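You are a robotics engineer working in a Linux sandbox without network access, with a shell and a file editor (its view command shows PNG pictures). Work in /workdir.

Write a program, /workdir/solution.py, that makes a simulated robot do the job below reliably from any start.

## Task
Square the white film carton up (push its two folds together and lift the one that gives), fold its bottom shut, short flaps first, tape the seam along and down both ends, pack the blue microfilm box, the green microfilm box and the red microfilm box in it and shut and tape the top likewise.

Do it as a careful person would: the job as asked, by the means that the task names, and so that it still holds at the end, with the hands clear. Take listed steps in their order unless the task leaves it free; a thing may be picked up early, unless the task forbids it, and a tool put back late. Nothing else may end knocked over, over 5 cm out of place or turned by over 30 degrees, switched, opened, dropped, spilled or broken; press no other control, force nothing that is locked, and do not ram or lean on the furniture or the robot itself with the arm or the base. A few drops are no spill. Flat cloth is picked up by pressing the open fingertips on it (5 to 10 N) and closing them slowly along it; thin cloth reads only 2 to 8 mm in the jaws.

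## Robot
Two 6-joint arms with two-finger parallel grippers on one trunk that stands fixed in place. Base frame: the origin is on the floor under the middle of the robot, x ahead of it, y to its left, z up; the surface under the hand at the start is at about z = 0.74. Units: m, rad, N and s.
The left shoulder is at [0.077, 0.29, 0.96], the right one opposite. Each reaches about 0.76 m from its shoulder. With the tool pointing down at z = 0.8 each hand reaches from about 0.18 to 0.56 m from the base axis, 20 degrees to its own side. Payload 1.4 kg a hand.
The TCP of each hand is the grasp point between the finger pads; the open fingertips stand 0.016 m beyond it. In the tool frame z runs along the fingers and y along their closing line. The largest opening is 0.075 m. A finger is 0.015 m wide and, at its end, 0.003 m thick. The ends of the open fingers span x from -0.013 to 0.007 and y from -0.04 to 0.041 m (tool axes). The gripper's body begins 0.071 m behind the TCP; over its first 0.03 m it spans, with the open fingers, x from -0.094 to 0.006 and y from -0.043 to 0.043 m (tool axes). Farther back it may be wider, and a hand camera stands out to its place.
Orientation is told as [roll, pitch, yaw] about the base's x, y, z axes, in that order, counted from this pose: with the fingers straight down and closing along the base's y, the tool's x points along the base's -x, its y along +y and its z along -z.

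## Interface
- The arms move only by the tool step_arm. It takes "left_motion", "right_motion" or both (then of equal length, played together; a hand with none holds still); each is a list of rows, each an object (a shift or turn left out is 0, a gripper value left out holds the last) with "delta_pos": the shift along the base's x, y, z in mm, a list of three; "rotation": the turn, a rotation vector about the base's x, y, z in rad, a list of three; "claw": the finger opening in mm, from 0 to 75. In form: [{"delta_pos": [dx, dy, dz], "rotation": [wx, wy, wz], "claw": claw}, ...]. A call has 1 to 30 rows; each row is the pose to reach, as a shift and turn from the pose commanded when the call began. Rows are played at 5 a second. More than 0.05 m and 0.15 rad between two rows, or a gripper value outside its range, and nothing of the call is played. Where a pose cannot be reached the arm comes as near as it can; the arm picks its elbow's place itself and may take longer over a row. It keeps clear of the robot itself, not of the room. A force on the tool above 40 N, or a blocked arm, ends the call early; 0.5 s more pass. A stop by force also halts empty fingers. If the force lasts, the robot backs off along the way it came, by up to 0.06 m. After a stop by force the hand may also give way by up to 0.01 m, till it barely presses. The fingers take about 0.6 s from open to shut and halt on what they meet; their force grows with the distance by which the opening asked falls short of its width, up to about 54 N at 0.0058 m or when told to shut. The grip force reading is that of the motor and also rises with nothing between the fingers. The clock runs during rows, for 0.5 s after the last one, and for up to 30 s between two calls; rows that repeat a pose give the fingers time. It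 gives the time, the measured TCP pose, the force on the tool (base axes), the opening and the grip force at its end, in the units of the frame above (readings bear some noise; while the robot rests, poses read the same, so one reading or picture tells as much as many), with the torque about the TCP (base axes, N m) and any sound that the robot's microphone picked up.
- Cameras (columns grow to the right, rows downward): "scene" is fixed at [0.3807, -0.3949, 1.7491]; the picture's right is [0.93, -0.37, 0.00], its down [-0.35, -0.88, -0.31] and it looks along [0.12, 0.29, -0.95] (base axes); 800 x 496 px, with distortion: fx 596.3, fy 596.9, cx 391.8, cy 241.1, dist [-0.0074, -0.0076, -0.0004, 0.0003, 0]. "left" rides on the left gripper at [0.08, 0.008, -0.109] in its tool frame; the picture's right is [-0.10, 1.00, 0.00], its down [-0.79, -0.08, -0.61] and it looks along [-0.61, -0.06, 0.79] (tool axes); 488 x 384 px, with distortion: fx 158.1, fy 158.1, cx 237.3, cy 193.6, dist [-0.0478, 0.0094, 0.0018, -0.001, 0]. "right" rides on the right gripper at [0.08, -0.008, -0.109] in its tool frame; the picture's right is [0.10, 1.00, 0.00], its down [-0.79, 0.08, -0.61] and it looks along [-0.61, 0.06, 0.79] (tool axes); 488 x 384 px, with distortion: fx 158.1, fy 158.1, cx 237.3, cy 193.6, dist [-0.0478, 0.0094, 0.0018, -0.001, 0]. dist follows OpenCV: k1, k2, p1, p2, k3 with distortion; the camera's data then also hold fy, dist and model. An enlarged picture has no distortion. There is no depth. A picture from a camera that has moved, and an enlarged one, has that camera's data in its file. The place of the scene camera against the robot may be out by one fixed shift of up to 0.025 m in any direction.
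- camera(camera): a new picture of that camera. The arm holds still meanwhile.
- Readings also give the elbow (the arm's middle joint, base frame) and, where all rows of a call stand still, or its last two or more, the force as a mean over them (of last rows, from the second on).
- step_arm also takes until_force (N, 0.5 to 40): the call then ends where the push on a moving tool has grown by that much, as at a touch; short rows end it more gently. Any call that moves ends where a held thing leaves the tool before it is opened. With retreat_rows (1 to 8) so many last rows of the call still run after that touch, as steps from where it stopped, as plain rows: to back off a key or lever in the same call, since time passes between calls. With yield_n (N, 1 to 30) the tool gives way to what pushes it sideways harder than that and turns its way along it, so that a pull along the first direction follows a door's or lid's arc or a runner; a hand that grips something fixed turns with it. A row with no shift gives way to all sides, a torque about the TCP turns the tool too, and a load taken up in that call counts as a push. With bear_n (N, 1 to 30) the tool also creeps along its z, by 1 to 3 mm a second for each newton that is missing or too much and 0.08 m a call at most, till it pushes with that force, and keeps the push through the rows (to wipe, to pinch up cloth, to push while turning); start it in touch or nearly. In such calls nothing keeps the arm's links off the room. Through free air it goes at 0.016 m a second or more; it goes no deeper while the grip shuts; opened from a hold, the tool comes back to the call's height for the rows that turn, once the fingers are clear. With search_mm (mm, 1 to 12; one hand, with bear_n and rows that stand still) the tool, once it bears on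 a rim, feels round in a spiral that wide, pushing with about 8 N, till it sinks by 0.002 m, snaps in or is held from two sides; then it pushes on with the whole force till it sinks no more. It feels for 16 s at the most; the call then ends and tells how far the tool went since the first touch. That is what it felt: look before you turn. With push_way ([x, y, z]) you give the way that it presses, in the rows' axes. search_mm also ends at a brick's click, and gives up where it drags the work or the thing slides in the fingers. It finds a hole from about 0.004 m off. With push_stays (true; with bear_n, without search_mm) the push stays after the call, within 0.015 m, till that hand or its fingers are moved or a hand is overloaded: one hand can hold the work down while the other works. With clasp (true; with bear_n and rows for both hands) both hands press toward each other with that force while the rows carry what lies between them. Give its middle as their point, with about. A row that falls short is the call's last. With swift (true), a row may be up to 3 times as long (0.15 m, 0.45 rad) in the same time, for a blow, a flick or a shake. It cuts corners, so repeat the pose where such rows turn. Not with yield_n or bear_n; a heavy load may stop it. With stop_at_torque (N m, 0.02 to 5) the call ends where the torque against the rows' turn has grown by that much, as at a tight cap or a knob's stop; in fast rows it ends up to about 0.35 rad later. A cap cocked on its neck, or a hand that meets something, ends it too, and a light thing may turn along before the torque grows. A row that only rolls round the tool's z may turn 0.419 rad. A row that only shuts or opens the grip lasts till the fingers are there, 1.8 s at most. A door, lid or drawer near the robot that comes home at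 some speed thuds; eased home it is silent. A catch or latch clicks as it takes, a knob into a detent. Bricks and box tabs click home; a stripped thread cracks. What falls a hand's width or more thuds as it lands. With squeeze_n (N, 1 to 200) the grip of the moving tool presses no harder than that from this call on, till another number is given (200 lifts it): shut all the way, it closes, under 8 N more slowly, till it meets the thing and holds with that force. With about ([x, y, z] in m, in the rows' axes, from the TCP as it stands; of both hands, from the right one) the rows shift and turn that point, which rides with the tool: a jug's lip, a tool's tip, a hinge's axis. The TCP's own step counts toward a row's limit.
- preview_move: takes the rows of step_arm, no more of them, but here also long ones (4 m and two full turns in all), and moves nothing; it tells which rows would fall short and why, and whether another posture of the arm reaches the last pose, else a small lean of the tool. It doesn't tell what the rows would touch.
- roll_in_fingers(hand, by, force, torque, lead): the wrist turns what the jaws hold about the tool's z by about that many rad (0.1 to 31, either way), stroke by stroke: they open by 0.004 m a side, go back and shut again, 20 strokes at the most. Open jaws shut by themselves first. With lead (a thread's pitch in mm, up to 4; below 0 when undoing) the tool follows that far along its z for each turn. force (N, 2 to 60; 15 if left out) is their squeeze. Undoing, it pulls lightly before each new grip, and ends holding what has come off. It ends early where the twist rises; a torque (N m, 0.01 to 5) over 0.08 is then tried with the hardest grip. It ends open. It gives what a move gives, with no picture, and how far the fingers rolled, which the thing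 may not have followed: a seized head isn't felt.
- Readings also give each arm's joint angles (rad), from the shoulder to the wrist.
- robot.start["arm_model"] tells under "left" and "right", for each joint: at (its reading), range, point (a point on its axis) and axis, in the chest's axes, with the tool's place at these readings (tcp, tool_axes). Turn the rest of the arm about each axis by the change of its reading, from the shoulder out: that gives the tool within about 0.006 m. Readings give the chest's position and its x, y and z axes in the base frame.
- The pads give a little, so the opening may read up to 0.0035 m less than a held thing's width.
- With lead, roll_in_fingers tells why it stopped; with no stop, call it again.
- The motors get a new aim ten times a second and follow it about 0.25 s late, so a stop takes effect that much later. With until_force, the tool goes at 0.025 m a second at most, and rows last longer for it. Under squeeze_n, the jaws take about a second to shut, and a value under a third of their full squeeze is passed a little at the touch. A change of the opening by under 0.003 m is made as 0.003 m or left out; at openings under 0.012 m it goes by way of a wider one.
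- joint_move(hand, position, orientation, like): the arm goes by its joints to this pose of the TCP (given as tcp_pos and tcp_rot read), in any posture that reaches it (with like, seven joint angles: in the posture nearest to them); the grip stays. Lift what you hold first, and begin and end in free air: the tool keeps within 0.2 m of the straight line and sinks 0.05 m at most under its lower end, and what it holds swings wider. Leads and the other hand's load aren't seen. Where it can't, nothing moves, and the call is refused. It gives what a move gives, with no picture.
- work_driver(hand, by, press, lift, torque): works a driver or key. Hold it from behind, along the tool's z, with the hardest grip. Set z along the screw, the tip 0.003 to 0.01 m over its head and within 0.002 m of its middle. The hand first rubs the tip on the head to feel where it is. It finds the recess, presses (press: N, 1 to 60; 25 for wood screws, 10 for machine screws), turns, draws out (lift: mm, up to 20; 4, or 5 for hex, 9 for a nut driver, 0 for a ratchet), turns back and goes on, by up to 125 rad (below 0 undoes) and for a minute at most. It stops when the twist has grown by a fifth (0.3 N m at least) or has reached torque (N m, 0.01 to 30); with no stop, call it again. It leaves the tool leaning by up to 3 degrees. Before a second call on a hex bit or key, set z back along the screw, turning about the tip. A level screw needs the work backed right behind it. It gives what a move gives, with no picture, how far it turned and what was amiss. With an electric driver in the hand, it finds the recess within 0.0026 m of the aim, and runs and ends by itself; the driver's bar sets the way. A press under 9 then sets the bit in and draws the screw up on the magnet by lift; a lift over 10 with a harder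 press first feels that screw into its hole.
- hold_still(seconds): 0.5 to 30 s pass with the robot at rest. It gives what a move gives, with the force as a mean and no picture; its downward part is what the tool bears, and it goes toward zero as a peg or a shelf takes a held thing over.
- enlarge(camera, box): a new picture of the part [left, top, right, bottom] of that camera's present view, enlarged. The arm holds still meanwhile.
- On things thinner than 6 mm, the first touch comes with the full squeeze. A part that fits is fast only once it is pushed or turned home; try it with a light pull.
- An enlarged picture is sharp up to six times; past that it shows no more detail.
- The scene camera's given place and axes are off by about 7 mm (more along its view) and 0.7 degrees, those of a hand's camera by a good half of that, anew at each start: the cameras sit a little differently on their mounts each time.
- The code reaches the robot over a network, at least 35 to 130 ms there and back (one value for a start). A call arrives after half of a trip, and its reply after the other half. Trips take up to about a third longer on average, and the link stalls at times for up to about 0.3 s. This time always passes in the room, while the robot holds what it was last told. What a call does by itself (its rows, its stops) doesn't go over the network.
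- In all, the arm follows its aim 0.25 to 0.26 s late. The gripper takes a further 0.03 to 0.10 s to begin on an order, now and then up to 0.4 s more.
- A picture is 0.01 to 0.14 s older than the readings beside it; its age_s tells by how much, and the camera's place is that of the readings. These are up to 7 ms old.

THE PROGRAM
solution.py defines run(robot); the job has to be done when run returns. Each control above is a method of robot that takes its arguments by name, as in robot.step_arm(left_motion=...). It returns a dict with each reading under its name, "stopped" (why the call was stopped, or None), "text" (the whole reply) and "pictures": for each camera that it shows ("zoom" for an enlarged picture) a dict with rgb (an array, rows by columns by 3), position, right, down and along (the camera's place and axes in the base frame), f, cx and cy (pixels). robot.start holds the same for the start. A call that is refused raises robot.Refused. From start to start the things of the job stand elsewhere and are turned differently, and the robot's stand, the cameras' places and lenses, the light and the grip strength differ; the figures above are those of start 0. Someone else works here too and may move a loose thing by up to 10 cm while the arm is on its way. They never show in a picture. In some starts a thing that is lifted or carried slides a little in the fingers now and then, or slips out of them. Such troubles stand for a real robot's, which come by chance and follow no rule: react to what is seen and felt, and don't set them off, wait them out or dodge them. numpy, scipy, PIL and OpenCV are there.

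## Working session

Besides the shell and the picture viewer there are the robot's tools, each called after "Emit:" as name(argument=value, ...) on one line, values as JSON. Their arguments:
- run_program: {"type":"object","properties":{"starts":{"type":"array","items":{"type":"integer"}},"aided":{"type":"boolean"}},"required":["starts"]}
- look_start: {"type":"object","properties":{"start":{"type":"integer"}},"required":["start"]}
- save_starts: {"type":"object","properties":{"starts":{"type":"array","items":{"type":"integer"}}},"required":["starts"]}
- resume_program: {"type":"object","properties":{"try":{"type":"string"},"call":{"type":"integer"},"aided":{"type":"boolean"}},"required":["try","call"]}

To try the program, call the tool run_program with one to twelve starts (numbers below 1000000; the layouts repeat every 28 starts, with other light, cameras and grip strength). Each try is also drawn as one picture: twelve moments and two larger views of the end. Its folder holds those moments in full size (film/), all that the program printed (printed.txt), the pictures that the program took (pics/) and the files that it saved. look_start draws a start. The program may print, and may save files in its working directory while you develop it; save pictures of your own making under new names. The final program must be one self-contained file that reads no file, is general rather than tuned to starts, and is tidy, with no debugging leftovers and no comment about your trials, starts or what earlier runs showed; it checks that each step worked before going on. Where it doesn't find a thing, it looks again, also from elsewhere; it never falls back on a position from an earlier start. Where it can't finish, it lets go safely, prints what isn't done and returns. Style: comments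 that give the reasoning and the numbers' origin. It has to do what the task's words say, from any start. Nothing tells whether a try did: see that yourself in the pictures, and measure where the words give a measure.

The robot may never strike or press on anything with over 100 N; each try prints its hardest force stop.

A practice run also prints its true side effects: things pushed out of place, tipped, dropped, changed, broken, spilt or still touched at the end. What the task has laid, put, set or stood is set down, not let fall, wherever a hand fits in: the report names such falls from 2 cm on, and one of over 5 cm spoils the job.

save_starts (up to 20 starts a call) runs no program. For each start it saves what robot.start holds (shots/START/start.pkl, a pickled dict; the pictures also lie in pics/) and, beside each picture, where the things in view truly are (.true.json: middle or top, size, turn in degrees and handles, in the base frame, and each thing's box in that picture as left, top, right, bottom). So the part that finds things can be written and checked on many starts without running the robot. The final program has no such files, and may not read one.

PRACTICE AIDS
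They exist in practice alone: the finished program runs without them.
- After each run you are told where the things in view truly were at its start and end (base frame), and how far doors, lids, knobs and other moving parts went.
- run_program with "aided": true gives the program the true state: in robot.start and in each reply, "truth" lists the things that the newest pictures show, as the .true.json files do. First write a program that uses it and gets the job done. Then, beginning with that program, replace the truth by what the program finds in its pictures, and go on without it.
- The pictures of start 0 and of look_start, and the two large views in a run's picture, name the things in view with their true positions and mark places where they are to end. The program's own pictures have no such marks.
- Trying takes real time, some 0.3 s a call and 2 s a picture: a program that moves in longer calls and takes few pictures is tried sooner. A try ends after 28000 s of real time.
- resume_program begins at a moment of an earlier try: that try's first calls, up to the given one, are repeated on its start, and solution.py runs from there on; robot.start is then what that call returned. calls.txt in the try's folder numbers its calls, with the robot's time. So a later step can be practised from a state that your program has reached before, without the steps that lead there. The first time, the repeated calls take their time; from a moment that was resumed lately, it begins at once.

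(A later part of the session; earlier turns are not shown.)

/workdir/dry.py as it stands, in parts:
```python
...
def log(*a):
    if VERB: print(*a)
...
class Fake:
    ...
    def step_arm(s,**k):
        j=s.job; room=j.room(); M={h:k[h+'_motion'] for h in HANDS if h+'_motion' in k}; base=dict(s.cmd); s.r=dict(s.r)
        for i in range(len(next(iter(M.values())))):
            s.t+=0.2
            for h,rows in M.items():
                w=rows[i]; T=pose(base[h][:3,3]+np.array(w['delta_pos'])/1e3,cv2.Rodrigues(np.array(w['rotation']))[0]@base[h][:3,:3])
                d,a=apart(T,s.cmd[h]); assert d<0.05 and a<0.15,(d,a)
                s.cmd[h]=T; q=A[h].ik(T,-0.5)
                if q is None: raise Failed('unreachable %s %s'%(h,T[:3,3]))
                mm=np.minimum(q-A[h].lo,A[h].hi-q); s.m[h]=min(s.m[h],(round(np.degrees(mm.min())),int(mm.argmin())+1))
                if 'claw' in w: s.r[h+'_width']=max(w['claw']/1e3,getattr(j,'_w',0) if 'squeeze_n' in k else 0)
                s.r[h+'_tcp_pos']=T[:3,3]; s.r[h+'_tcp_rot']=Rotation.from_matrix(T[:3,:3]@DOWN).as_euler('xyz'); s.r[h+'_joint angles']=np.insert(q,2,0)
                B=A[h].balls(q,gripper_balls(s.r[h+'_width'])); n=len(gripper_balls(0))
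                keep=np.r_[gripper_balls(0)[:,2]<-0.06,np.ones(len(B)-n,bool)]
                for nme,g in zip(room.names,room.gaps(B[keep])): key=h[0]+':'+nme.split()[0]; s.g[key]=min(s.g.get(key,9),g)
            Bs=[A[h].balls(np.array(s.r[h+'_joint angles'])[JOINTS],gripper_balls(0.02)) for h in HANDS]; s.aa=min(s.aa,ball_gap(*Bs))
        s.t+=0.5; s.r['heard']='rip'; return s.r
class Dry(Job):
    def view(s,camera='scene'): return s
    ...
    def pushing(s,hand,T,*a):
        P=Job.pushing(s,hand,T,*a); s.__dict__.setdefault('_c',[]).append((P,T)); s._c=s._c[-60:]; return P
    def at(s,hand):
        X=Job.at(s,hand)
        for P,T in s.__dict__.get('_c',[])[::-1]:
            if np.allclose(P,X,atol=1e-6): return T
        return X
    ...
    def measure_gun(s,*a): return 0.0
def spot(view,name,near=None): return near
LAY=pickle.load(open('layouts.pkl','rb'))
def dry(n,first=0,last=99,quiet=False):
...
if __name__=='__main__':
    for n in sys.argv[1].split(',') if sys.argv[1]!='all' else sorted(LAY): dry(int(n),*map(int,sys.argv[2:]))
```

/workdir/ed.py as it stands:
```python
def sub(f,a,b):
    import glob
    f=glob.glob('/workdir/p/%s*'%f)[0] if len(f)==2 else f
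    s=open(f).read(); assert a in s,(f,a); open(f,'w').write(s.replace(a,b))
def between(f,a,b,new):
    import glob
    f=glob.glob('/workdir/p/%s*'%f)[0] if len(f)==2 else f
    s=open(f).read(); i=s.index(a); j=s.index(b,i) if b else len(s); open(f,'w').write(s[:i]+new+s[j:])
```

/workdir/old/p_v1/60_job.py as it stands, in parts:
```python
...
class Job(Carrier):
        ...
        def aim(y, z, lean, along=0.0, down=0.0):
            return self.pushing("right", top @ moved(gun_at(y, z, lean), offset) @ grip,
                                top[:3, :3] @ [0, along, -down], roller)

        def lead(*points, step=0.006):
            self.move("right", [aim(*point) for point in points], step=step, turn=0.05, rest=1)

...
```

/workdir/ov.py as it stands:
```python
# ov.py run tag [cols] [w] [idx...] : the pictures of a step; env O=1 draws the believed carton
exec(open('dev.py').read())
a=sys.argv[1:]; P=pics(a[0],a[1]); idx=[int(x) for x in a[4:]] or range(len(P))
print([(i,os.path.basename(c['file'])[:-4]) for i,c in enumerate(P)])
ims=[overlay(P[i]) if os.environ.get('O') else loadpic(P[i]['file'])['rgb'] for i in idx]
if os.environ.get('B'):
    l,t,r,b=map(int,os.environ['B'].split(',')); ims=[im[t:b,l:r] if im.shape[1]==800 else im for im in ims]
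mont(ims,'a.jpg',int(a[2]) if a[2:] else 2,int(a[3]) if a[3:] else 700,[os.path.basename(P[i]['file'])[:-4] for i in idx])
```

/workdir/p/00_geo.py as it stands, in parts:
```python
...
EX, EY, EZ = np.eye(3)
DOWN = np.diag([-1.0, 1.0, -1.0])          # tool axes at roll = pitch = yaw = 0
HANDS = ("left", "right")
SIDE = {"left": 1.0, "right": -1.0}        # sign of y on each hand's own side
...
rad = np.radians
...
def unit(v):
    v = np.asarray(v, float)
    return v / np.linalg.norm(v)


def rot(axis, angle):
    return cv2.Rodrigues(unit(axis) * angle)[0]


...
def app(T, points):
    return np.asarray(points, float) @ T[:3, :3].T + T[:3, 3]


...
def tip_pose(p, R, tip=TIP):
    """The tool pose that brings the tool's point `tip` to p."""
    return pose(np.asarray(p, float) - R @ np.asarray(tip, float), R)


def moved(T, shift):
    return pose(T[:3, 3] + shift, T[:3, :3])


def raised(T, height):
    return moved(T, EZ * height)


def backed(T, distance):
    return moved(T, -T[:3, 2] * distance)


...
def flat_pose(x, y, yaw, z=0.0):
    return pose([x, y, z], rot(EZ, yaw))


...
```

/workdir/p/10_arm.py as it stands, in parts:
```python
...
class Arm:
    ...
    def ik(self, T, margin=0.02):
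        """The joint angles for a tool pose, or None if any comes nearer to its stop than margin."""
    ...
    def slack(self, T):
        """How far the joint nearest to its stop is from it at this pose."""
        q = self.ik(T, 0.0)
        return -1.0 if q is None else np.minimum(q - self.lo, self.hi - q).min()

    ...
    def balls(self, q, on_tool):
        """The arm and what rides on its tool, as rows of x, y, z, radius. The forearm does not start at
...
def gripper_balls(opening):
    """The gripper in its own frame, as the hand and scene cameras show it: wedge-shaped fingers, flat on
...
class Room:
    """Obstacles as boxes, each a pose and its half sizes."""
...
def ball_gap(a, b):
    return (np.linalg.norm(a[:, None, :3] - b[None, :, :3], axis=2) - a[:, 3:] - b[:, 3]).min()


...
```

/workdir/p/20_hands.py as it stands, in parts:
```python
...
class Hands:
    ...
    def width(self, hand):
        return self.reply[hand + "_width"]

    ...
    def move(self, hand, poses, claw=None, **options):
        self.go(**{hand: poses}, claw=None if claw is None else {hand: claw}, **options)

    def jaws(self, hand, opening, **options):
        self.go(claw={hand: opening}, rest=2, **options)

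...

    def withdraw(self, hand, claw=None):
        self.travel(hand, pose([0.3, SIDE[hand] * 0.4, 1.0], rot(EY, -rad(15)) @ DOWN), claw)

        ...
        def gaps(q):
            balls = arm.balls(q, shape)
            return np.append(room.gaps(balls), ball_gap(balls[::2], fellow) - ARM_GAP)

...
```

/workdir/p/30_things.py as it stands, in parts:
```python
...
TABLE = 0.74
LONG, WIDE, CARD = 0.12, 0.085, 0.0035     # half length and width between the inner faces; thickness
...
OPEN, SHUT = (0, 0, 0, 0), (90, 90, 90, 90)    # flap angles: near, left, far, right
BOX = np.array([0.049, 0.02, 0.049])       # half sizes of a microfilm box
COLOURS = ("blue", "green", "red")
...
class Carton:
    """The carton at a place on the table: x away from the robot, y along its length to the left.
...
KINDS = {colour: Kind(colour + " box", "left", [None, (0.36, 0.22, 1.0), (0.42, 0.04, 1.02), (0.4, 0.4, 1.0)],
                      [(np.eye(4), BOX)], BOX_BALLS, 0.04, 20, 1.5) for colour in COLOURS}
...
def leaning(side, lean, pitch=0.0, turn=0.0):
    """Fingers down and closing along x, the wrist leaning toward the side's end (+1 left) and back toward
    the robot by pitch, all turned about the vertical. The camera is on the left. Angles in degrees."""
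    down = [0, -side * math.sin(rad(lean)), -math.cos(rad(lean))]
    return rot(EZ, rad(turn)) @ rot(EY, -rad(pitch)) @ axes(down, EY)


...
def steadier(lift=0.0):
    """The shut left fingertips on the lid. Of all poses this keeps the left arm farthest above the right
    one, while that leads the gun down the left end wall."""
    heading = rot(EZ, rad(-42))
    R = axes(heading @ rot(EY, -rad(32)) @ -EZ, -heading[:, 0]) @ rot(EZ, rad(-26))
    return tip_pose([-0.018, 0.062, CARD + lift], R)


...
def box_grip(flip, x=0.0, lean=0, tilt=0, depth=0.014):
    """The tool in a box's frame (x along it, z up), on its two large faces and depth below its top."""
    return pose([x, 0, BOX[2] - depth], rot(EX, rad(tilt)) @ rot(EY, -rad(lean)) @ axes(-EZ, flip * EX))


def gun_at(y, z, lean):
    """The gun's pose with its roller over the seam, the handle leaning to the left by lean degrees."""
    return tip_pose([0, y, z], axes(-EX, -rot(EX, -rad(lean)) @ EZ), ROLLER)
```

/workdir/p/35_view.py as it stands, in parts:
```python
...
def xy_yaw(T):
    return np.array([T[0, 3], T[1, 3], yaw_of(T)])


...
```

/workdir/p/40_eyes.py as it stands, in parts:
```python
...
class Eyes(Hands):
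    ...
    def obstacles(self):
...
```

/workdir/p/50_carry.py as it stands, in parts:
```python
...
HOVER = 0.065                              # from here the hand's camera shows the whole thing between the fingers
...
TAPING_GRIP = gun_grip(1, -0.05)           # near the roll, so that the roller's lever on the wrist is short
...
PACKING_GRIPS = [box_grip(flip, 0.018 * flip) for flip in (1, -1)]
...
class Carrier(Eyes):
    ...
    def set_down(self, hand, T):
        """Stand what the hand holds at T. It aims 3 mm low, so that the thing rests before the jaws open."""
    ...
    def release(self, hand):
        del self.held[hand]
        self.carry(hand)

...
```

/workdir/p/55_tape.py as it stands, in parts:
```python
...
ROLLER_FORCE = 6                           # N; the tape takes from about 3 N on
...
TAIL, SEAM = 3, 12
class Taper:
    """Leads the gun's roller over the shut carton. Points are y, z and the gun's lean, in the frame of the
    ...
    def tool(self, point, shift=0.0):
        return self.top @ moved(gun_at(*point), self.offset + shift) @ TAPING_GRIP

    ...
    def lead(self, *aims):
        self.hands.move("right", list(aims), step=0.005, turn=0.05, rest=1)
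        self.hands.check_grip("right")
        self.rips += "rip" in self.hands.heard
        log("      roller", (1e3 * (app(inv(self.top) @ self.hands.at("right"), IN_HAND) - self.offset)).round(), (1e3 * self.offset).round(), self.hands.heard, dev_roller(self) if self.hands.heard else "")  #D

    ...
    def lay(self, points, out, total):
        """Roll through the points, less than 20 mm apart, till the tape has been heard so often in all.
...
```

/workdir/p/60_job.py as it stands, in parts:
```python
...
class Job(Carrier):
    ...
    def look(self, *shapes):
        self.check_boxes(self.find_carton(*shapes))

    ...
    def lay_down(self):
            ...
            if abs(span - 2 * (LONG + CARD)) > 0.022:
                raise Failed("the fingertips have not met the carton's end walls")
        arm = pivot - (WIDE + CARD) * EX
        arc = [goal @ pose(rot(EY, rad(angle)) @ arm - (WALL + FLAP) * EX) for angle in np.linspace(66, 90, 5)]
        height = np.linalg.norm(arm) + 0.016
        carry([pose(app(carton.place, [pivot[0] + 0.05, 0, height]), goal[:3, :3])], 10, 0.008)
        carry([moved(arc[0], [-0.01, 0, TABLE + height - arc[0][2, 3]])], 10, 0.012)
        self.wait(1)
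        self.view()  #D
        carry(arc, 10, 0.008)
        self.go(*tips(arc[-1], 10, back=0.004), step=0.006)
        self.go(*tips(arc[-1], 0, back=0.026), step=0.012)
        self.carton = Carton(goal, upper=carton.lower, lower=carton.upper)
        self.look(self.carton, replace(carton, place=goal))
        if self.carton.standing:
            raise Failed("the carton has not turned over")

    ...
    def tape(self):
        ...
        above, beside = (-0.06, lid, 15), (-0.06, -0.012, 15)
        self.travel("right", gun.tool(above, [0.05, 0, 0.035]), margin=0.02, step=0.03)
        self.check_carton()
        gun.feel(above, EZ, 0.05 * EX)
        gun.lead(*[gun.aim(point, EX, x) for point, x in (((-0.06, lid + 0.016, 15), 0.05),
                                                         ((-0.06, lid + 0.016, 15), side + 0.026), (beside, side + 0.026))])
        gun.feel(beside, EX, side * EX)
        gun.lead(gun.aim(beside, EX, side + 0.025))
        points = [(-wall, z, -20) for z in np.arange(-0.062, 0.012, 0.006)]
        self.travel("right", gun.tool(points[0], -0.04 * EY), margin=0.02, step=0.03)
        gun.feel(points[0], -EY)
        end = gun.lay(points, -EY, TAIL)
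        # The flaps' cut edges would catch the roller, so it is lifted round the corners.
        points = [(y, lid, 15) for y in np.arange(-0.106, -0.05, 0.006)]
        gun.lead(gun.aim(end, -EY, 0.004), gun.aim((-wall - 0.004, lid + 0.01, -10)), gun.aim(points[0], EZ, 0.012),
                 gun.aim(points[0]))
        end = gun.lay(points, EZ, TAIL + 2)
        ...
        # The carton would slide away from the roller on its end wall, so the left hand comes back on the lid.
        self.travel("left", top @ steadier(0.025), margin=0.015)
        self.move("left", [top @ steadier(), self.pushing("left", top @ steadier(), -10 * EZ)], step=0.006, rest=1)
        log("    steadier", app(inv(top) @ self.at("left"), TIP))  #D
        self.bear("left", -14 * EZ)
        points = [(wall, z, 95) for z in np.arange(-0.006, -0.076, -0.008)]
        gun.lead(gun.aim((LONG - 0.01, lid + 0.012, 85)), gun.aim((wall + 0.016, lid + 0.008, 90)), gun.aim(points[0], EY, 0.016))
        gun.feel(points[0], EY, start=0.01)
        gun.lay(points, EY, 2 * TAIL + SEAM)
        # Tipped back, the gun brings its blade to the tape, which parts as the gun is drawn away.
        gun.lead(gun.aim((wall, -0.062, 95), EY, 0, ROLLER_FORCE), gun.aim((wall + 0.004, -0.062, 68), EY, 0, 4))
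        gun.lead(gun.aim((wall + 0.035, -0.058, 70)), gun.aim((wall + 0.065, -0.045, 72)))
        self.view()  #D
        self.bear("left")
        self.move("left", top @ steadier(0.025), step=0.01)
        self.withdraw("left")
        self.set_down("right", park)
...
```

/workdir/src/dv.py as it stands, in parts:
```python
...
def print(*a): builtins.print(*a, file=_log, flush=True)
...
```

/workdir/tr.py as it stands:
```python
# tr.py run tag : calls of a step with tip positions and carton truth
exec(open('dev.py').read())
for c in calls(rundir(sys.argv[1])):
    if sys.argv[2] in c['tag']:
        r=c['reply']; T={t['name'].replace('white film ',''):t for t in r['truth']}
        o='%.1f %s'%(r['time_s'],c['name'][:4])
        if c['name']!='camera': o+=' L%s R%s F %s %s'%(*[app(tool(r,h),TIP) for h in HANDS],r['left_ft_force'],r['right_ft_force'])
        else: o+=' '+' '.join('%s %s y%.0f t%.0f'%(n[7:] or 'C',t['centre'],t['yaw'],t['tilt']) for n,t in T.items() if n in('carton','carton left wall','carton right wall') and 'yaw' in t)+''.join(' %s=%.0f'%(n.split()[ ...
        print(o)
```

```bash
cd /workdir && B=350,170,560,400 python3 ov.py 084 'taping the top' 3 500 1 2 3
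```

```text
[(0, '453_right'), (1, '460_scene'), (2, '542_scene'), (3, '553_scene')]
```

View /workdir/v/a.jpg

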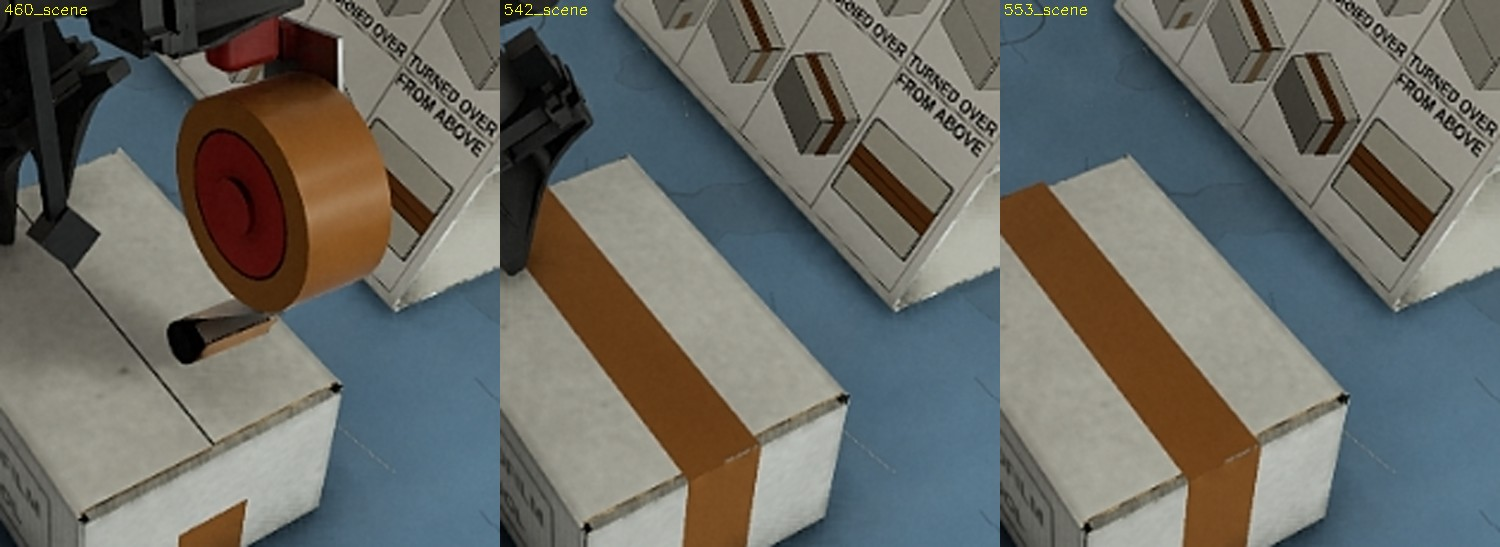

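```bash
cd /workdir && python3 - <<'E'
import sys; sys.path.insert(0,'/workdir')
from ed import *
sub('55','''        self.rips += "rip" in self.hands.heard
''','''        if "snap" in self.hands.heard and self.rips < TAIL:        # it had caught on the other seam's tail
            self.rips = 0
        self.rips += "rip" in self.hands.heard
''')
sub('60','np.arange(-0.062, 0.012, 0.006)','np.arange(-0.05, 0.012, 0.006)')
between('60','        gun.lay(points, EY, 2 * TAIL + SEAM)','        self.view()  #D','''        z = gun.lay(points, EY, 2 * TAIL + SEAM)[1] - 0.004
        # Tipped back, the gun brings its blade to the tape, which parts as the gun is drawn away.
        gun.lead(gun.aim((wall, z, 95), EY, 0, ROLLER_FORCE), gun.aim((wall + 0.004, z, 68), EY, 0, 4))
        gun.lead(gun.aim((wall + 0.035, z, 70)), gun.aim((wall + 0.1, z + 0.01, 72)))
''')
E
cat >> p/60_job.py <<'E'

    def let_go(self):
        """After a mishap: stop pushing, set down what is still held, and take both hands off the carton."""
        for hand in HANDS:
            self.aim[hand] = self.at(hand)
            if hand in self.held and self.width(hand) < KINDS[self.held[hand][0]].width - 0.008:
                self.release(hand)
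        for hand in HANDS:
            if self.carton is not None and self.gap(hand, "carton") < 0.012:
                if hand not in self.held:
                    self.jaws(hand, max(self.width(hand), 0.02))
                self.back_off(hand)
        for hand in list(self.held):
            self.set_down(hand, self.held[hand][2])
        for hand in HANDS:
            self.withdraw(hand)

    def attempt(self, name, step):
        for _ in range(3):
            try:
                step()
                return True
            except (Failed, self.robot.Refused) as trouble:
                print("Trouble with %s: %s." % (name, trouble))
                log("    TROUBLE", name, trouble)  #D
                self.view()  #D
            self.let_go()
            self.look()
        return False
E
python3 - <<'E'
import sys; sys.path.insert(0,'/workdir')
from ed import *
sub('20','''    def withdraw(self''','''    def gap(self, hand, name, T=None):
        """How near the hand and its load are to the obstacles of this name."""
        shape = self.shape(hand)
        room = Room({key: box for key, box in self.obstacles().items() if key.startswith(name)})
        return room.gaps(np.c_[app(self.at(hand) if T is None else T, shape[:, :3]), shape[:, 3]]).min()

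    def back_off(self, hand):
        """Draw the hand back along its fingers, upward or aside, whichever way is the most open."""
        T = self.at(hand)
        ways = [[moved(T, way * d) for d in (0.012, 0.025, 0.04, 0.055)]
                for way in (-T[:3, 2], EZ, unit(EZ - T[:3, 2] * 1.01), SIDE[hand] * EY, -EX)]
        ways = [way for way in ways if self.arm[hand].slack(way[-1]) > 0.03] or ways[:1]
        way = max(ways, key=lambda way: sum(self.gap(hand, "", T) for T in way))
        self.move(hand, self.pushing(hand, way[-1]), step=0.012)

    def withdraw(self''')
s=open('dry.py').read()
s=s.replace("s.t+=0.5; s.r['heard']='rip'; return s.r","s.t+=0.5; s.r['heard']=''; return s.r")
s=s.replace("def spot(view","""def _feel(s,point,out,aside=np.zeros(3),start=0.016):
    for l in (start,-0.01): s.lead(s.hands.pushing('right',s.tool(point,aside+out*l)))
def _lay(s,points,out,total):
    if total==5: points=points[:4]
    if total==15: points=[p for p in points if p[0]<0.115]
    for p in points: s.lead(s.aim(p,out,0,ROLLER_FORCE))
    return points[-1] if total!=18 else points[5]
Taper.feel=_feel; Taper.lay=_lay
def dev_roller(s): return ''
def spot(view""",1)
s=s.replace("'layouts.pkl'","os.environ.get('L','layouts0.pkl')")
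s=s.replace("dry(int(n),*map(int,sys.argv[2:]))","dry(int(n),*map(int,sys.argv[2:]),quiet=bool(os.environ.get('Q')))")
open('dry.py','w').write(s)
E
L=layouts.pkl python3 dry.py 3 2>&1 | tail -20
```

```text
3 0 finding the things t=6 cpu=0.1 (99, None) (3, 4) arms 356 {} 
3 1 moving the tape gun as t=22 cpu=0.2 (99, None) (6, 4) arms 533 {} 
3 2 moving the boxes aside t=75 cpu=2.8 (9, 4) (99, None) arms 420 {} 
3 3 pulling the flat carto t=104 cpu=0.8 (3, 4) (4, 4) arms 105 {} 
3 4 squaring the carton t=176 cpu=1.3 (5, 4) (4, 4) arms 24 {'r:gun': 11} 
3 5 standing it bottom up t=203 cpu=0.7 (20, 4) (4, 4) arms 154 {'l:carton': 10} 
3 6 lining it up t=203 cpu=0.0 (99, None) (99, None) arms 9000 {} 
3 7 folding the bottom shu t=329 cpu=2.8 (12, 5) (4, 4) arms 42 {'l:carton': -9, 'r:carton': -13} 
3 8 taping the bottom t=472 cpu=2.1 (21, 4) (5, 4) arms 22 {} FAILED a pose is out of reach
```

```bash
cd /workdir && cat > /tmp/a.py <<'E'
exec(open('dev.py').read())
for X in (0.43,0.478):
  for low in (OPEN,SHUT):
    top=Carton(flat_pose(X,-0.16,rad(3),TABLE),True,lower=low,upper=SHUT).top()
    print(X,low)
    Bl=A['left'].balls(A['left'].ik(top@steadier()),gripper_balls(0))
    for dx in (0,-0.04,0.04):
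      o=[]
      for y,z,l in ((0.136,-0.05,95),(0.17,-0.05,70),(0.2,-0.04,72),(0.22,-0.04,72),(0.236,-0.04,72),(0.236,-0.04,55),(0.236,-0.04,40)):
        T=top@moved(gun_at(y,z,l),dx*EX)@TAPING_GRIP; q=A['right'].ik(T,0)
        o.append((round(np.degrees(A['right'].slack(T))),None if q is None else round(1e3*ball_gap(Bl,A['right'].balls(q,gripper_balls(0.02))))))
      print('  ',dx,o)
E
python3 /tmp/a.py; grep -n "snap" runs/08[34]*/log.txt; python3 tr.py 084 'taping the top' | tail -16 | cut -c1-120
```

```text
0.43 (0, 0, 0, 0)
   0 [(22, 59), (22, 36), (20, 39), (20, 36), (-57, None), (20, 14), (22, 2)]
   -0.04 [(18, 50), (18, -2), (16, 3), (16, 12), (15, 8), (17, -14), (18, -36)]
   0.04 [(23, 38), (25, 59), (24, 51), (-57, None), (-57, None), (24, 36), (26, 10)]
0.43 (90, 90, 90, 90)
   0 [(22, 65), (22, 58), (20, 65), (20, 67), (-57, None), (20, 42), (22, 21)]
   -0.04 [(18, 88), (18, 35), (16, 29), (16, 29), (15, 32), (17, 7), (18, -13)]
   0.04 [(23, 42), (25, 49), (24, 63), (-57, None), (-57, None), (24, 44), (26, 13)]
0.478 (0, 0, 0, 0)
   0 [(23, 70), (26, 40), (25, 29), (-57, None), (-57, None), (25, -1), (27, -9)]
   -0.04 [(23, 64), (22, 10), (21, 14), (20, 8), (-57, None), (21, -22), (23, -31)]
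   0.04 [(23, 48), (30, 53), (-57, None), (-57, None), (-57, None), (-57, None), (31, -1)]
0.478 (90, 90, 90, 90)
   0 [(23, 73), (26, 69), (25, 76), (-57, None), (-57, None), (25, 43), (27, 25)]
   -0.04 [(23, 97), (22, 53), (21, 53), (20, 57), (-57, None), (21, 27), (23, -1)]
   0.04 [(23, 49), (30, 67), (-57, None), (-57, None), (-57, None), (-57, None), (31, 15)]
runs/083_start3/log.txt:104:      604.3 heard: snap
runs/084_start3/log.txt:70:      1023.8 heard: snap, rip
runs/084_start3/log.txt:71:      roller [  -2. -136.  -46.] [13. 15.  9.] snap, rip 
runs/084_start3/log.txt:135:      1122.7 heard: snap, rip
runs/084_start3/log.txt:136:      roller [  0. 138. -62.] [ 13.  10. -17.] snap, rip 
runs/084_start3/log.txt:138:      1141.8 heard: snap
1116.3 step L[ 0.399 -0.102  0.861] R[0.441 0.175 0.822] F [-0.6, 0.2, 15.3] [-1.7, 2.7, -1.4]
1117.5 step L[ 0.399 -0.102  0.861] R[0.442 0.175 0.814] F [-1.1, -0.4, 14.7] [-3.2, -0.6, -0.7]
1122.7 step L[ 0.4   -0.107  0.861] R[0.443 0.149 0.883] F [0.5, -1.7, 13.2] [0.9, 7.0, -6.7]
1126.9 step L[ 0.4   -0.107  0.861] R[0.439 0.219 0.891] F [-0.2, -2.7, 12.6] [-2.8, -9.7, -1.8]
1126.9 came C [0.519, -0.159, 0.8] y-87 t90 let=90 bat=90 frt=90 lew=90 baw=90 leb=90 rit=90 frb=90 rib=90 riw=90
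1128.8 step L[ 0.402 -0.109  0.865] R[0.439 0.219 0.891] F [-2.6, 2.7, 0.8] [-2.3, -5.9, -2.1]
1130.0 step L[ 0.402 -0.105  0.887] R[0.439 0.219 0.891] F [-0.2, 0.2, -1.8] [-1.8, -6.1, -0.8]
1134.9 step L[0.303 0.4   0.984] R[0.439 0.219 0.891] F [3.2, 0.6, 2.2] [-0.9, -4.5, -2.8]
1141.8 step L[0.303 0.4   0.984] R[ 0.748 -0.241  1.12 ] F [1.7, 1.3, 0.4] [-5.7, -0.2, -6.1]
1148.6 step L[0.303 0.4   0.984] R[ 0.402 -0.707  0.79 ] F [0.7, 1.5, -0.2] [-6.6, 9.9, -2.9]
1149.8 step L[0.303 0.4   0.984] R[ 0.341 -0.719  0.775] F [1.6, 0.8, 0.3] [4.9, -9.9, -5.5]
1151.7 step L[0.303 0.4   0.984] R[ 0.349 -0.715  0.75 ] F [1.3, 0.2, 0.5] [0.0, -0.6, 0.6]
1153.1 step L[0.303 0.4   0.984] R[ 0.342 -0.716  0.748] F [1.3, 0.5, -0.2] [1.4, -2.2, 2.2]
1154.5 step L[0.303 0.4   0.984] R[ 0.34  -0.718  0.808] F [0.7, 0.4, 0.1] [5.2, -9.1, -1.6]
1158.5 step L[0.303 0.4   0.984] R[ 0.021 -0.521  1.005] F [1.4, 1.2, 0.3] [-0.4, -3.3, 2.6]
1158.5 came C [0.519, -0.159, 0.8] y-87 t90
```

```bash
cd /workdir && python3 - <<'E'
import sys; sys.path.insert(0,'/workdir')
from ed import *
sub('60','gun.aim((wall + 0.1, z + 0.01, 72))','gun.aim((wall + 0.05, z + 0.01, 72))')
E
(Q=1 timeout 560 python3 dry.py 0,1,2,4,5,6,7,8,9,10,11,12,13,14 > /tmp/d1.txt 2>&1 &) ; Q=1 timeout 560 python3 dry.py 3,15,16,17,18,19,20,21,22,23,24,25,26,27 > /tmp/d2.txt 2>&1; sleep 5; cat /tmp/d1.txt /tmp/d2.txt | grep FAILED | cut -c1-200; cat /tmp/d1.txt /tmp/d2.txt | awk '{print $1}' | uniq | tr '\n' ' '; cat /tmp/d1.txt /tmp/d2.txt | grep -v "carton': -*[0-9]*}" | grep -v FAILED | cut -c1-150 | head -50
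```

```text
0 4 squaring the carton t=100 cpu=0.0 (99, None) (99, None) arms 9000 {} FAILED a pose is out of reach
1 2 moving the boxes aside t=53 cpu=2.2 (6, 4) (99, None) arms 518 {} FAILED no grip reaches the green box
2 1 moving the tape gun as t=4 cpu=0.0 (99, None) (99, None) arms 9000 {} FAILED no grip reaches the tape gun
9 4 squaring the carton t=94 cpu=0.0 (99, None) (99, None) arms 9000 {} FAILED a pose is out of reach
10 4 squaring the carton t=86 cpu=0.0 (99, None) (99, None) arms 9000 {} FAILED a pose is out of reach
11 3 pulling the flat carto t=73 cpu=0.0 (99, None) (99, None) arms 9000 {} FAILED a pose is out of reach
13 2 moving the boxes aside t=70 cpu=2.6 (6, 4) (99, None) arms 364 {} FAILED no grip reaches the red box
18 4 squaring the carton t=73 cpu=0.0 (99, None) (99, None) arms 9000 {} FAILED a pose is out of reach
27 2 moving the boxes aside t=51 cpu=2.1 (8, 4) (99, None) arms 500 {} FAILED no grip reaches the green box
0 1 2 4 5 6 7 8 9 10 11 12 13 14 3 15 16 17 18 19 20 21 22 23 24 25 26 27 4 4 squaring the carton t=178 cpu=1.3 (5, 4) (8, 4) arms 24 {'r:gun': 11} 
5 4 squaring the carton t=163 cpu=1.3 (5, 4) (8, 4) arms 24 {'r:gun': 11} 
6 4 squaring the carton t=170 cpu=1.3 (5, 4) (8, 4) arms 27 {'r:gun': 10} 
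7 4 squaring the carton t=164 cpu=1.2 (5, 4) (8, 4) arms 24 {'r:gun': 11} 
8 4 squaring the carton t=173 cpu=1.3 (5, 4) (9, 4) arms 24 {'r:gun': 11} 
12 4 squaring the carton t=173 cpu=1.2 (5, 4) (8, 4) arms 24 {'r:gun': 11} 
14 4 squaring the carton t=171 cpu=1.3 (4, 4) (8, 4) arms 34 {'r:gun': 10} 
14 10 laying it on its side t=537 cpu=0.7 (3, 4) (9, 5) arms 231 {'l:red': 9} 
3 4 squaring the carton t=181 cpu=1.4 (5, 4) (4, 4) arms 24 {'r:gun': 11} 
3 10 laying it on its side t=556 cpu=0.7 (9, 5) (4, 4) arms 231 {'l:green': 12} 
15 4 squaring the carton t=172 cpu=1.3 (5, 4) (9, 4) arms 24 {'r:gun': 11} 
16 0 finding the things t=8 cpu=0.2 (3, 4) (0, 4) arms 85 {} 
16 4 squaring the carton t=172 cpu=1.2 (5, 4) (8, 4) arms 24 {'r:gun': 11} 
16 10 laying it on its side t=543 cpu=0.5 (9, 5) (3, 4) arms 231 {'l:green': 9} 
17 0 finding the things t=4 cpu=0.1 (99, None) (1, 4) arms 338 {} 
17 4 squaring the carton t=163 cpu=1.2 (4, 4) (8, 4) arms 24 {'r:gun': 11} 
19 4 squaring the carton t=172 cpu=1.3 (4, 4) (3, 4) arms 27 {'r:gun': 10} 
19 10 laying it on its side t=542 cpu=0.6 (9, 5) (3, 4) arms 232 {'l:green': 9} 
20 4 squaring the carton t=165 cpu=1.2 (5, 4) (8, 4) arms 24 {'r:gun': 11} 
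21 4 squaring the carton t=175 cpu=1.2 (4, 4) (8, 4) arms 24 {'r:gun': 11} 
21 10 laying it on its side t=543 cpu=0.4 (9, 5) (9, 5) arms 232 {'l:red': 12} 
22 4 squaring the carton t=171 cpu=1.2 (4, 4) (9, 4) arms 24 {'r:gun': 11} 
22 10 laying it on its side t=538 cpu=0.6 (3, 4) (9, 5) arms 232 {'l:blue': 12} 
23 0 finding the things t=6 cpu=0.1 (99, None) (0, 4) arms 186 {} 
23 4 squaring the carton t=160 cpu=1.3 (4, 4) (3, 4) arms 34 {'r:gun': 10} 
23 10 laying it on its side t=524 cpu=0.6 (9, 5) (3, 4) arms 232 {'l:blue': 9} 
24 4 squaring the carton t=172 cpu=1.2 (5, 4) (8, 4) arms 24 {'r:gun': 11} 
24 10 laying it on its side t=538 cpu=0.5 (3, 4) (9, 5) arms 232 {'l:red': 12} 
25 4 squaring the carton t=164 cpu=1.2 (5, 4) (8, 4) arms 34 {'r:gun': 2} 
25 10 laying it on its side t=528 cpu=0.6 (4, 4) (9, 5) arms 232 {'l:red': 9} 
26 0 finding the things t=7 cpu=0.2 (3, 4) (2, 4) arms 126 {} 
26 4 squaring the carton t=170 cpu=1.1 (4, 4) (8, 4) arms 24 {'r:gun': 11} 
```

```bash
cd /workdir && cat lay0.py | head -30; python3 - <<'E'
exec(open('dev.py').read())
L=pickle.load(open('layouts0.pkl','rb'))
for n in sorted(L):
    l=L[n]; print(n,'%.3f %.2f'%(l['front'],l['left']),'C',xy_yaw(l['carton']),'G',xy_yaw(l['loose']['gun']),'leaf',None if l['leaflet'] is None else xy_yaw(l['leaflet']).round(2),*[xy_yaw(l['loose'][c]).round(2) for c in COLOURS])
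E
```

```text
# approximate layouts from the start pictures
exec(open('dev.py').read())
LAY={}
for n in range(28):
    S=start(n); T={}
    for f in glob.glob('shots/%d/pics/*.true.json'%n):
        d=json.load(open(f)); d=d['things'] if isinstance(d,dict) and 'things' in d else d
        for t in d: T[t['name'].replace('white film ','')]=t
    class R: pass
    r=R(); r.start=S; j=Job(r); v=View(S['pictures']['scene'],np.eye(4),j.bare)
    j.loose={c:flat_pose(*T[c+' microfilm box']['centre'][:2],rad(T[c+' microfilm box']['yaw']),TABLE+BOX[2]) for c in COLOURS if c+' microfilm box' in T}
    t=T['carton inside']; C=flat_pose(*t['top'][:2],rad(t['yaw']+90),TABLE)
    C=C@pose([0.052,0,0])
    try: j.read_table(v)
    except Failed as e: print(n,e)
    g=T.get('red tape gun')
    j.loose['gun']=flat_pose(*g['centre'][:2],rad(g['yaw']),TABLE+GUN_HALF[2]) if g else C@flat_pose(0,-0.42,0.3,GUN_HALF[2])
    P=j.leaflet
    LAY[n]=dict(front=j.front,left=j.left_edge,leaflet=P,carton=C,loose=j.loose)
    if P is None: print(n,'no leaflet'); continue
    room=Room({k:(P@a,h) for k,(a,h) in LEAFLET.items()})
    def xmax(y0,y1):
        for x in np.arange(0.4,0.8,0.002):
            B=np.array([(x+0.143,y,TABLE+0.002,0) for y in np.linspace(y0,y1,20)])
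            if room.gaps(B).min()<0.002: return x
        return 0.8
    print(n,'e %.2f left %.2f'%(j.front,j.left_edge),'leaflet',xy_yaw(P).round(2),'xmax tube %.3f flat %.3f'%(xmax(-0.125,0.125),xmax(-0.29,0.125)),xy_yaw(C).round(2),len(j.loose),bool(g))
pickle.dump(LAY,open('layouts0.pkl','wb'))
0 0.334 0.47 C [ 0.483 -0.135  0.105] G [ 0.527 -0.552  0.405] leaf [ 0.88 -0.16  0.3 ] [ 0.57  0.08 -0.75] [ 0.51  0.22 -2.25] [0.4  0.15 1.1 ]
1 0.378 0.43 C [ 0.516 -0.16   0.052] G [ 0.538 -0.58   0.352] leaf [ 0.91 -0.02 -0.26] [0.51 0.2  0.45] [0.62 0.08 0.65] [0.64 0.27 1.31]
2 0.310 0.41 C [ 0.469 -0.176  0.698] G [ 0.739 -0.497  0.998] leaf [ 0.84 -0.11  0.31] [ 0.39  0.17 -0.28] [0.42 0.07 2.25] [ 0.54  0.17 -1.33]
3 0.173 0.48 C [ 0.366 -0.087  0.559] G [ 0.589 -0.444  0.859] leaf [0.73 0.04 0.02] [ 0.31  0.27 -0.28] [ 0.41  0.14 -1.62] [0.56 0.23 0.07]
4 0.181 0.39 C [ 0.309 -0.166  0.14 ] G [ 0.368 -0.582  0.44 ] leaf [ 0.73 -0.14 -0.14] [ 0.31  0.07 -0.07] [ 0.44  0.08 -2.15] [ 0.44  0.24 -2.16]
5 0.205 0.51 C [ 0.39  -0.065  0.   ] G [ 0.39  -0.485  0.3  ] leaf [ 0.8  -0.01  0.  ] [0.3  0.11 0.63] [ 0.4   0.16 -1.47] [0.57 0.19 0.05]
6 0.299 0.45 C [ 0.49  -0.115  0.   ] G [ 0.49  -0.535  0.3  ] leaf [ 0.9  -0.08  0.01] [0.37 0.16 1.12] [0.55 0.17 1.59] [0.66 0.07 0.35]
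7 0.194 0.50 C [ 0.367 -0.148  0.314] G [ 0.497 -0.547  0.614] leaf None [0.43 0.12 0.8 ] [0.32 0.25 2.88] [0.44 0.23 0.14]
8 0.206 0.39 C [ 0.41  -0.139  0.105] G [ 0.454 -0.556  0.405] leaf [ 0.81 -0.13  0.  ] [0.28 0.14 2.13] [ 0.42  0.06 -1.73] [0.53 0.11 2.58]
9 0.346 0.47 C [ 0.512 -0.106  0.07 ] G [ 0.541 -0.525  0.37 ] leaf [ 0.87  0.04 -0.05] [0.48 0.19 1.71] [0.59 0.16 1.45] [ 0.46  0.09 -0.1 ]
10 0.309 0.45 C [ 0.466 -0.175  0.035] G [ 0.481 -0.595  0.335] leaf [ 0.81 -0.1   0.34] [ 0.38  0.21 -2.15] [0.45 0.04 0.12] [0.6  0.2  0.77]
11 0.253 0.42 C [ 0.524 -0.208 -0.07 ] G [ 0.495 -0.627  0.23 ] leaf [ 0.8  -0.05  0.26] [0.46 0.03 1.22] [0.34 0.16 1.48] [0.55 0.15 2.84]
12 0.186 0.38 C [ 0.446 -0.133 -0.07 ] G [ 0.417 -0.552  0.23 ] leaf [ 0.72 -0.1   0.05] [0.31 0.13 1.24] [0.5  0.08 1.27] [0.3  0.02 3.12]
13 0.337 0.38 C [ 0.473 -0.176  0.262] G [ 0.582 -0.581  0.562] leaf [ 0.91 -0.27 -0.03] [ 0.42  0.04 -1.88] [ 0.57  0.09 -1.59] [ 0.66  0.04 -1.26]
14 0.311 0.48 C [ 0.541 -0.085 -0.279] G [ 0.425 -0.489  0.021] leaf [ 0.89 -0.06  0.04] [ 0.43  0.23 -1.57] [ 0.67  0.22 -0.7 ] [0.55 0.2  1.83]
15 0.196 0.39 C [ 0.439 -0.175 -0.209] G [ 0.352 -0.586  0.091] leaf [ 0.78 -0.15  0.06] [0.45 0.21 2.84] [0.49 0.06 1.59] [ 0.36  0.07 -2.83]
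16 0.177 0.49 C [ 0.413 -0.062  0.087] G [ 0.449 -0.481  0.387] leaf [0.73 0.03 0.1 ] [0.48 0.28 1.45] [0.29 0.12 0.31] [0.37 0.25 2.55]
17 0.261 0.57 C [ 0.462 -0.039 -0.14 ] G [ 0.404 -0.455  0.16 ] leaf [0.83 0.13 0.01] [0.4  0.3  1.88] [0.37 0.15 0.61] [ 0.54  0.3  -1.38]
18 0.322 0.39 C [ 0.49  -0.165  0.   ] G [ 0.49  -0.585  0.3  ] leaf [ 0.93 -0.14  0.01] [0.6  0.18 2.78] [0.37 0.09 1.08] [0.61 0.02 1.66]
19 0.298 0.41 C [ 0.44  -0.182  0.105] G [ 0.484 -0.599  0.405] leaf [ 0.9  -0.13  0.06] [ 0.41  0.16 -0.23] [ 0.46  0.03 -0.82] [0.57 0.23 1.87]
20 0.254 0.48 C [ 0.437 -0.029 -0.175] G [ 0.364 -0.443  0.125] leaf [ 0.81 -0.18 -0.15] [0.41 0.16 0.16] [0.35 0.23 0.09] [0.56 0.25 0.07]
21 0.176 0.42 C [ 0.354 -0.107 -0.14 ] G [ 0.296 -0.523  0.16 ] leaf [ 0.76 -0.25  0.09] [ 0.39  0.11 -2.64] [0.38 0.23 0.61] [ 0.53  0.06 -1.55]
22 0.238 0.51 C [ 0.479 -0.096 -0.052] G [ 0.457 -0.515  0.248] leaf [ 0.74 -0.09 -0.08] [ 0.55  0.13 -2.86] [0.41 0.16 1.68] [ 0.55  0.27 -2.48]
23 0.309 0.55 C [ 0.436 -0.066  0.227] G [ 0.53  -0.476  0.527] leaf [0.86 0.04 0.  ] [0.53 0.35 1.4 ] [ 0.47  0.18 -3.11] [ 0.66  0.26 -2.16]
24 0.237 0.41 C [ 0.408 -0.156 -0.07 ] G [ 0.379 -0.575  0.23 ] leaf [ 0.76 -0.02 -0.29] [0.3  0.18 0.19] [ 0.46  0.15 -1.75] [0.48 0.05 0.09]
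25 0.307 0.46 C [ 0.483 -0.152  0.244] G [ 0.585 -0.56   0.544] leaf [ 0.88 -0.05 -0.14] [ 0.5   0.07 -2.98] [0.48 0.19 1.9 ] [ 0.69  0.04 -1.75]
26 0.192 0.48 C [ 0.464 -0.031 -0.122] G [ 0.412 -0.448  0.178] leaf None [ 0.31  0.17 -2.97] [ 0.46  0.26 -0.7 ] [0.5  0.15 2.83]
27 0.321 0.44 C [ 0.47  -0.133 -0.14 ] G [ 0.412 -0.549  0.16 ] leaf [ 0.88 -0.11  0.05] [0.44 0.24 1.78] [0.55 0.08 0.33] [0.67 0.23 1.2 ]
```

```bash
cd /workdir && cat > /tmp/a.py <<'E'
exec(open('dev.py').read())
def ext(h,T):
    q=A[h].ik(T,0)
    if q is None: return '  -  '
    return '%3d/%2d'%(np.degrees(q[2]),np.degrees(A[h].slack(T)))
print(np.degrees(A['left'].lo),np.degrees(A['left'].hi))
for lean,pitch in ((0,29),(10,29),(18,29),(0,36),(10,36)):
  for y in (-0.18,-0.16,-0.12,-0.08):
    print(lean,pitch,y,[ext('left',flat_pose(x,y,0,TABLE)@tip_pose([-0.11,0,0.012],leaning(1,lean,pitch))) for x in (0.425,0.445,0.47,0.5,0.53,0.55)])
def right(point, angle=0):
    tilt = np.interp(angle, [0, 50, 90, 170], [0.25, 0.6, 0.7, 0.4])
    return tip_pose(point, rot(EX, tilt) @ rot(EY, -0.4) @ DOWN, (0, 0.003, 0.016))
def arc(angle, r=0.155): return right([0, -LONG, 0.003] + rot(EX, -rad(angle)) @ [0, -r, -0.004], angle)
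for y in (-0.18,-0.12,-0.08):
  for x in (0.445,0.5,0.55):
    print(x,y,[ext('right',flat_pose(x,y,0,TABLE)@T) for T in (right([0,-0.303,0]),arc(45),arc(90),arc(135))])
E
python3 /tmp/a.py
```

```text
[-148.  -88.    2.  -88.    2. -118.] [173. 118. 175.  88. 178. 118.]
0 29 -0.18 ['  -  ', '  -  ', '  -  ', '  -  ', '  -  ', '  -  ']
0 29 -0.16 [' 43/34', ' 38/32', ' 28/26', '  -  ', '  -  ', '  -  ']
0 29 -0.12 [' 67/46', ' 64/46', ' 60/45', ' 53/43', ' 44/40', ' 34/32']
0 29 -0.08 [' 84/56', ' 81/56', ' 78/55', ' 72/54', ' 66/52', ' 60/50']
10 29 -0.18 [' 60/52', ' 57/52', ' 52/49', ' 43/41', ' 29/27', '  -  ']
10 29 -0.16 [' 70/58', ' 67/57', ' 63/55', ' 56/51', ' 47/45', ' 39/37']
10 29 -0.12 [' 86/65', ' 83/65', ' 80/63', ' 75/60', ' 68/57', ' 63/54']
10 29 -0.08 [' 99/66', ' 97/67', ' 93/68', ' 89/67', ' 83/64', ' 78/62']
18 29 -0.18 [' 77/61', ' 74/60', ' 70/58', ' 64/55', ' 56/51', ' 50/48']
18 29 -0.16 [' 84/65', ' 82/64', ' 78/62', ' 73/59', ' 66/55', ' 60/53']
18 29 -0.12 [' 98/69', ' 95/70', ' 92/69', ' 87/66', ' 81/63', ' 77/61']
18 29 -0.08 ['109/65', '107/67', '104/70', ' 99/72', ' 93/69', ' 89/67']
0 36 -0.18 [' 31/29', '  -  ', '  -  ', '  -  ', '  -  ', '  -  ']
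0 36 -0.16 [' 49/40', ' 46/40', ' 41/39', ' 30/28', '  -  ', '  -  ']
0 36 -0.12 [' 71/52', ' 69/52', ' 66/52', ' 61/52', ' 54/48', ' 48/45']
0 36 -0.08 [' 87/54', ' 85/54', ' 83/55', ' 78/56', ' 73/57', ' 69/56']
10 36 -0.18 [' 65/54', ' 63/53', ' 59/51', ' 53/48', ' 44/42', ' 36/34']
10 36 -0.16 [' 74/57', ' 72/58', ' 69/56', ' 64/53', ' 57/50', ' 51/47']
10 36 -0.12 [' 90/58', ' 88/59', ' 85/60', ' 80/61', ' 75/59', ' 71/56']
10 36 -0.08 ['103/59', '101/60', ' 98/61', ' 94/63', ' 89/64', ' 85/63']
0.445 -0.18 [' 96/62', ' 90/40', '102/44', '116/58']
0.5 -0.18 [' 79/55', ' 73/35', ' 86/43', '100/60']
0.55 -0.18 [' 59/46', ' 52/27', ' 68/38', ' 83/57']
0.445 -0.12 ['106/65', '102/50', '109/47', '115/59']
0.5 -0.12 [' 90/64', ' 86/46', ' 94/47', ' 99/64']
0.55 -0.12 [' 72/56', ' 67/40', ' 76/47', ' 83/61']
0.445 -0.08 ['112/62', '107/51', '112/49', '113/61']
0.5 -0.08 [' 96/68', ' 92/52', ' 97/49', ' 98/67']
0.55 -0.08 [' 79/60', ' 74/46', ' 80/50', ' 81/62']
```

```bash
cd /workdir && cat > /tmp/a.py <<'E'
exec(open('dev.py').read())
def ok(T,g): return all(A['left'].ik(P,0.08) is not None for P in (T@g,backed(T@g,HOVER),raised(T@g,0.03)))
for yaw in (90,270,0,180,60,120):
  for y in (0.28,0.33,0.4):
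    for nm,G in (('pack',PACKING_GRIPS),('tilt12',[box_grip(f,0.018*f,0,t) for f in(1,-1) for t in(12,-12)])):
      xs=[x for x in np.arange(0.2,0.75,0.005) if any(ok(flat_pose(x,y,rad(yaw),TABLE+BOX[2]),g) for g in G)]
      print(yaw,y,nm,'%.3f %.3f'%(min(xs),max(xs)),end=' | ')
  print()
E
python3 /tmp/a.py
```

```text
90 0.28 pack 0.200 0.555 | 90 0.28 tilt12 0.200 0.625 | 90 0.33 pack 0.200 0.555 | 90 0.33 tilt12 0.200 0.625 | 90 0.4 pack 0.200 0.545 | 90 0.4 tilt12 0.200 0.620 | 
270 0.28 pack 0.200 0.555 | 270 0.28 tilt12 0.200 0.625 | 270 0.33 pack 0.200 0.555 | 270 0.33 tilt12 0.200 0.625 | 270 0.4 pack 0.200 0.545 | 270 0.4 tilt12 0.200 0.620 | 
0 0.28 pack 0.200 0.525 | 0 0.28 tilt12 0.200 0.525 | 0 0.33 pack 0.200 0.525 | 0 0.33 tilt12 0.200 0.530 | 0 0.4 pack 0.200 0.515 | 0 0.4 tilt12 0.200 0.530 | 
180 0.28 pack 0.200 0.525 | 180 0.28 tilt12 0.200 0.525 | 180 0.33 pack 0.200 0.525 | 180 0.33 tilt12 0.200 0.530 | 180 0.4 pack 0.200 0.515 | 180 0.4 tilt12 0.200 0.530 | 
60 0.28 pack 0.200 0.540 | 60 0.28 tilt12 0.200 0.605 | 60 0.33 pack 0.200 0.535 | 60 0.33 tilt12 0.200 0.600 | 60 0.4 pack 0.200 0.525 | 60 0.4 tilt12 0.200 0.585 | 
120 0.28 pack 0.200 0.540 | 120 0.28 tilt12 0.200 0.600 | 120 0.33 pack 0.200 0.540 | 120 0.33 tilt12 0.200 0.605 | 120 0.4 pack 0.200 0.550 | 120 0.4 tilt12 0.200 0.620 | 
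```

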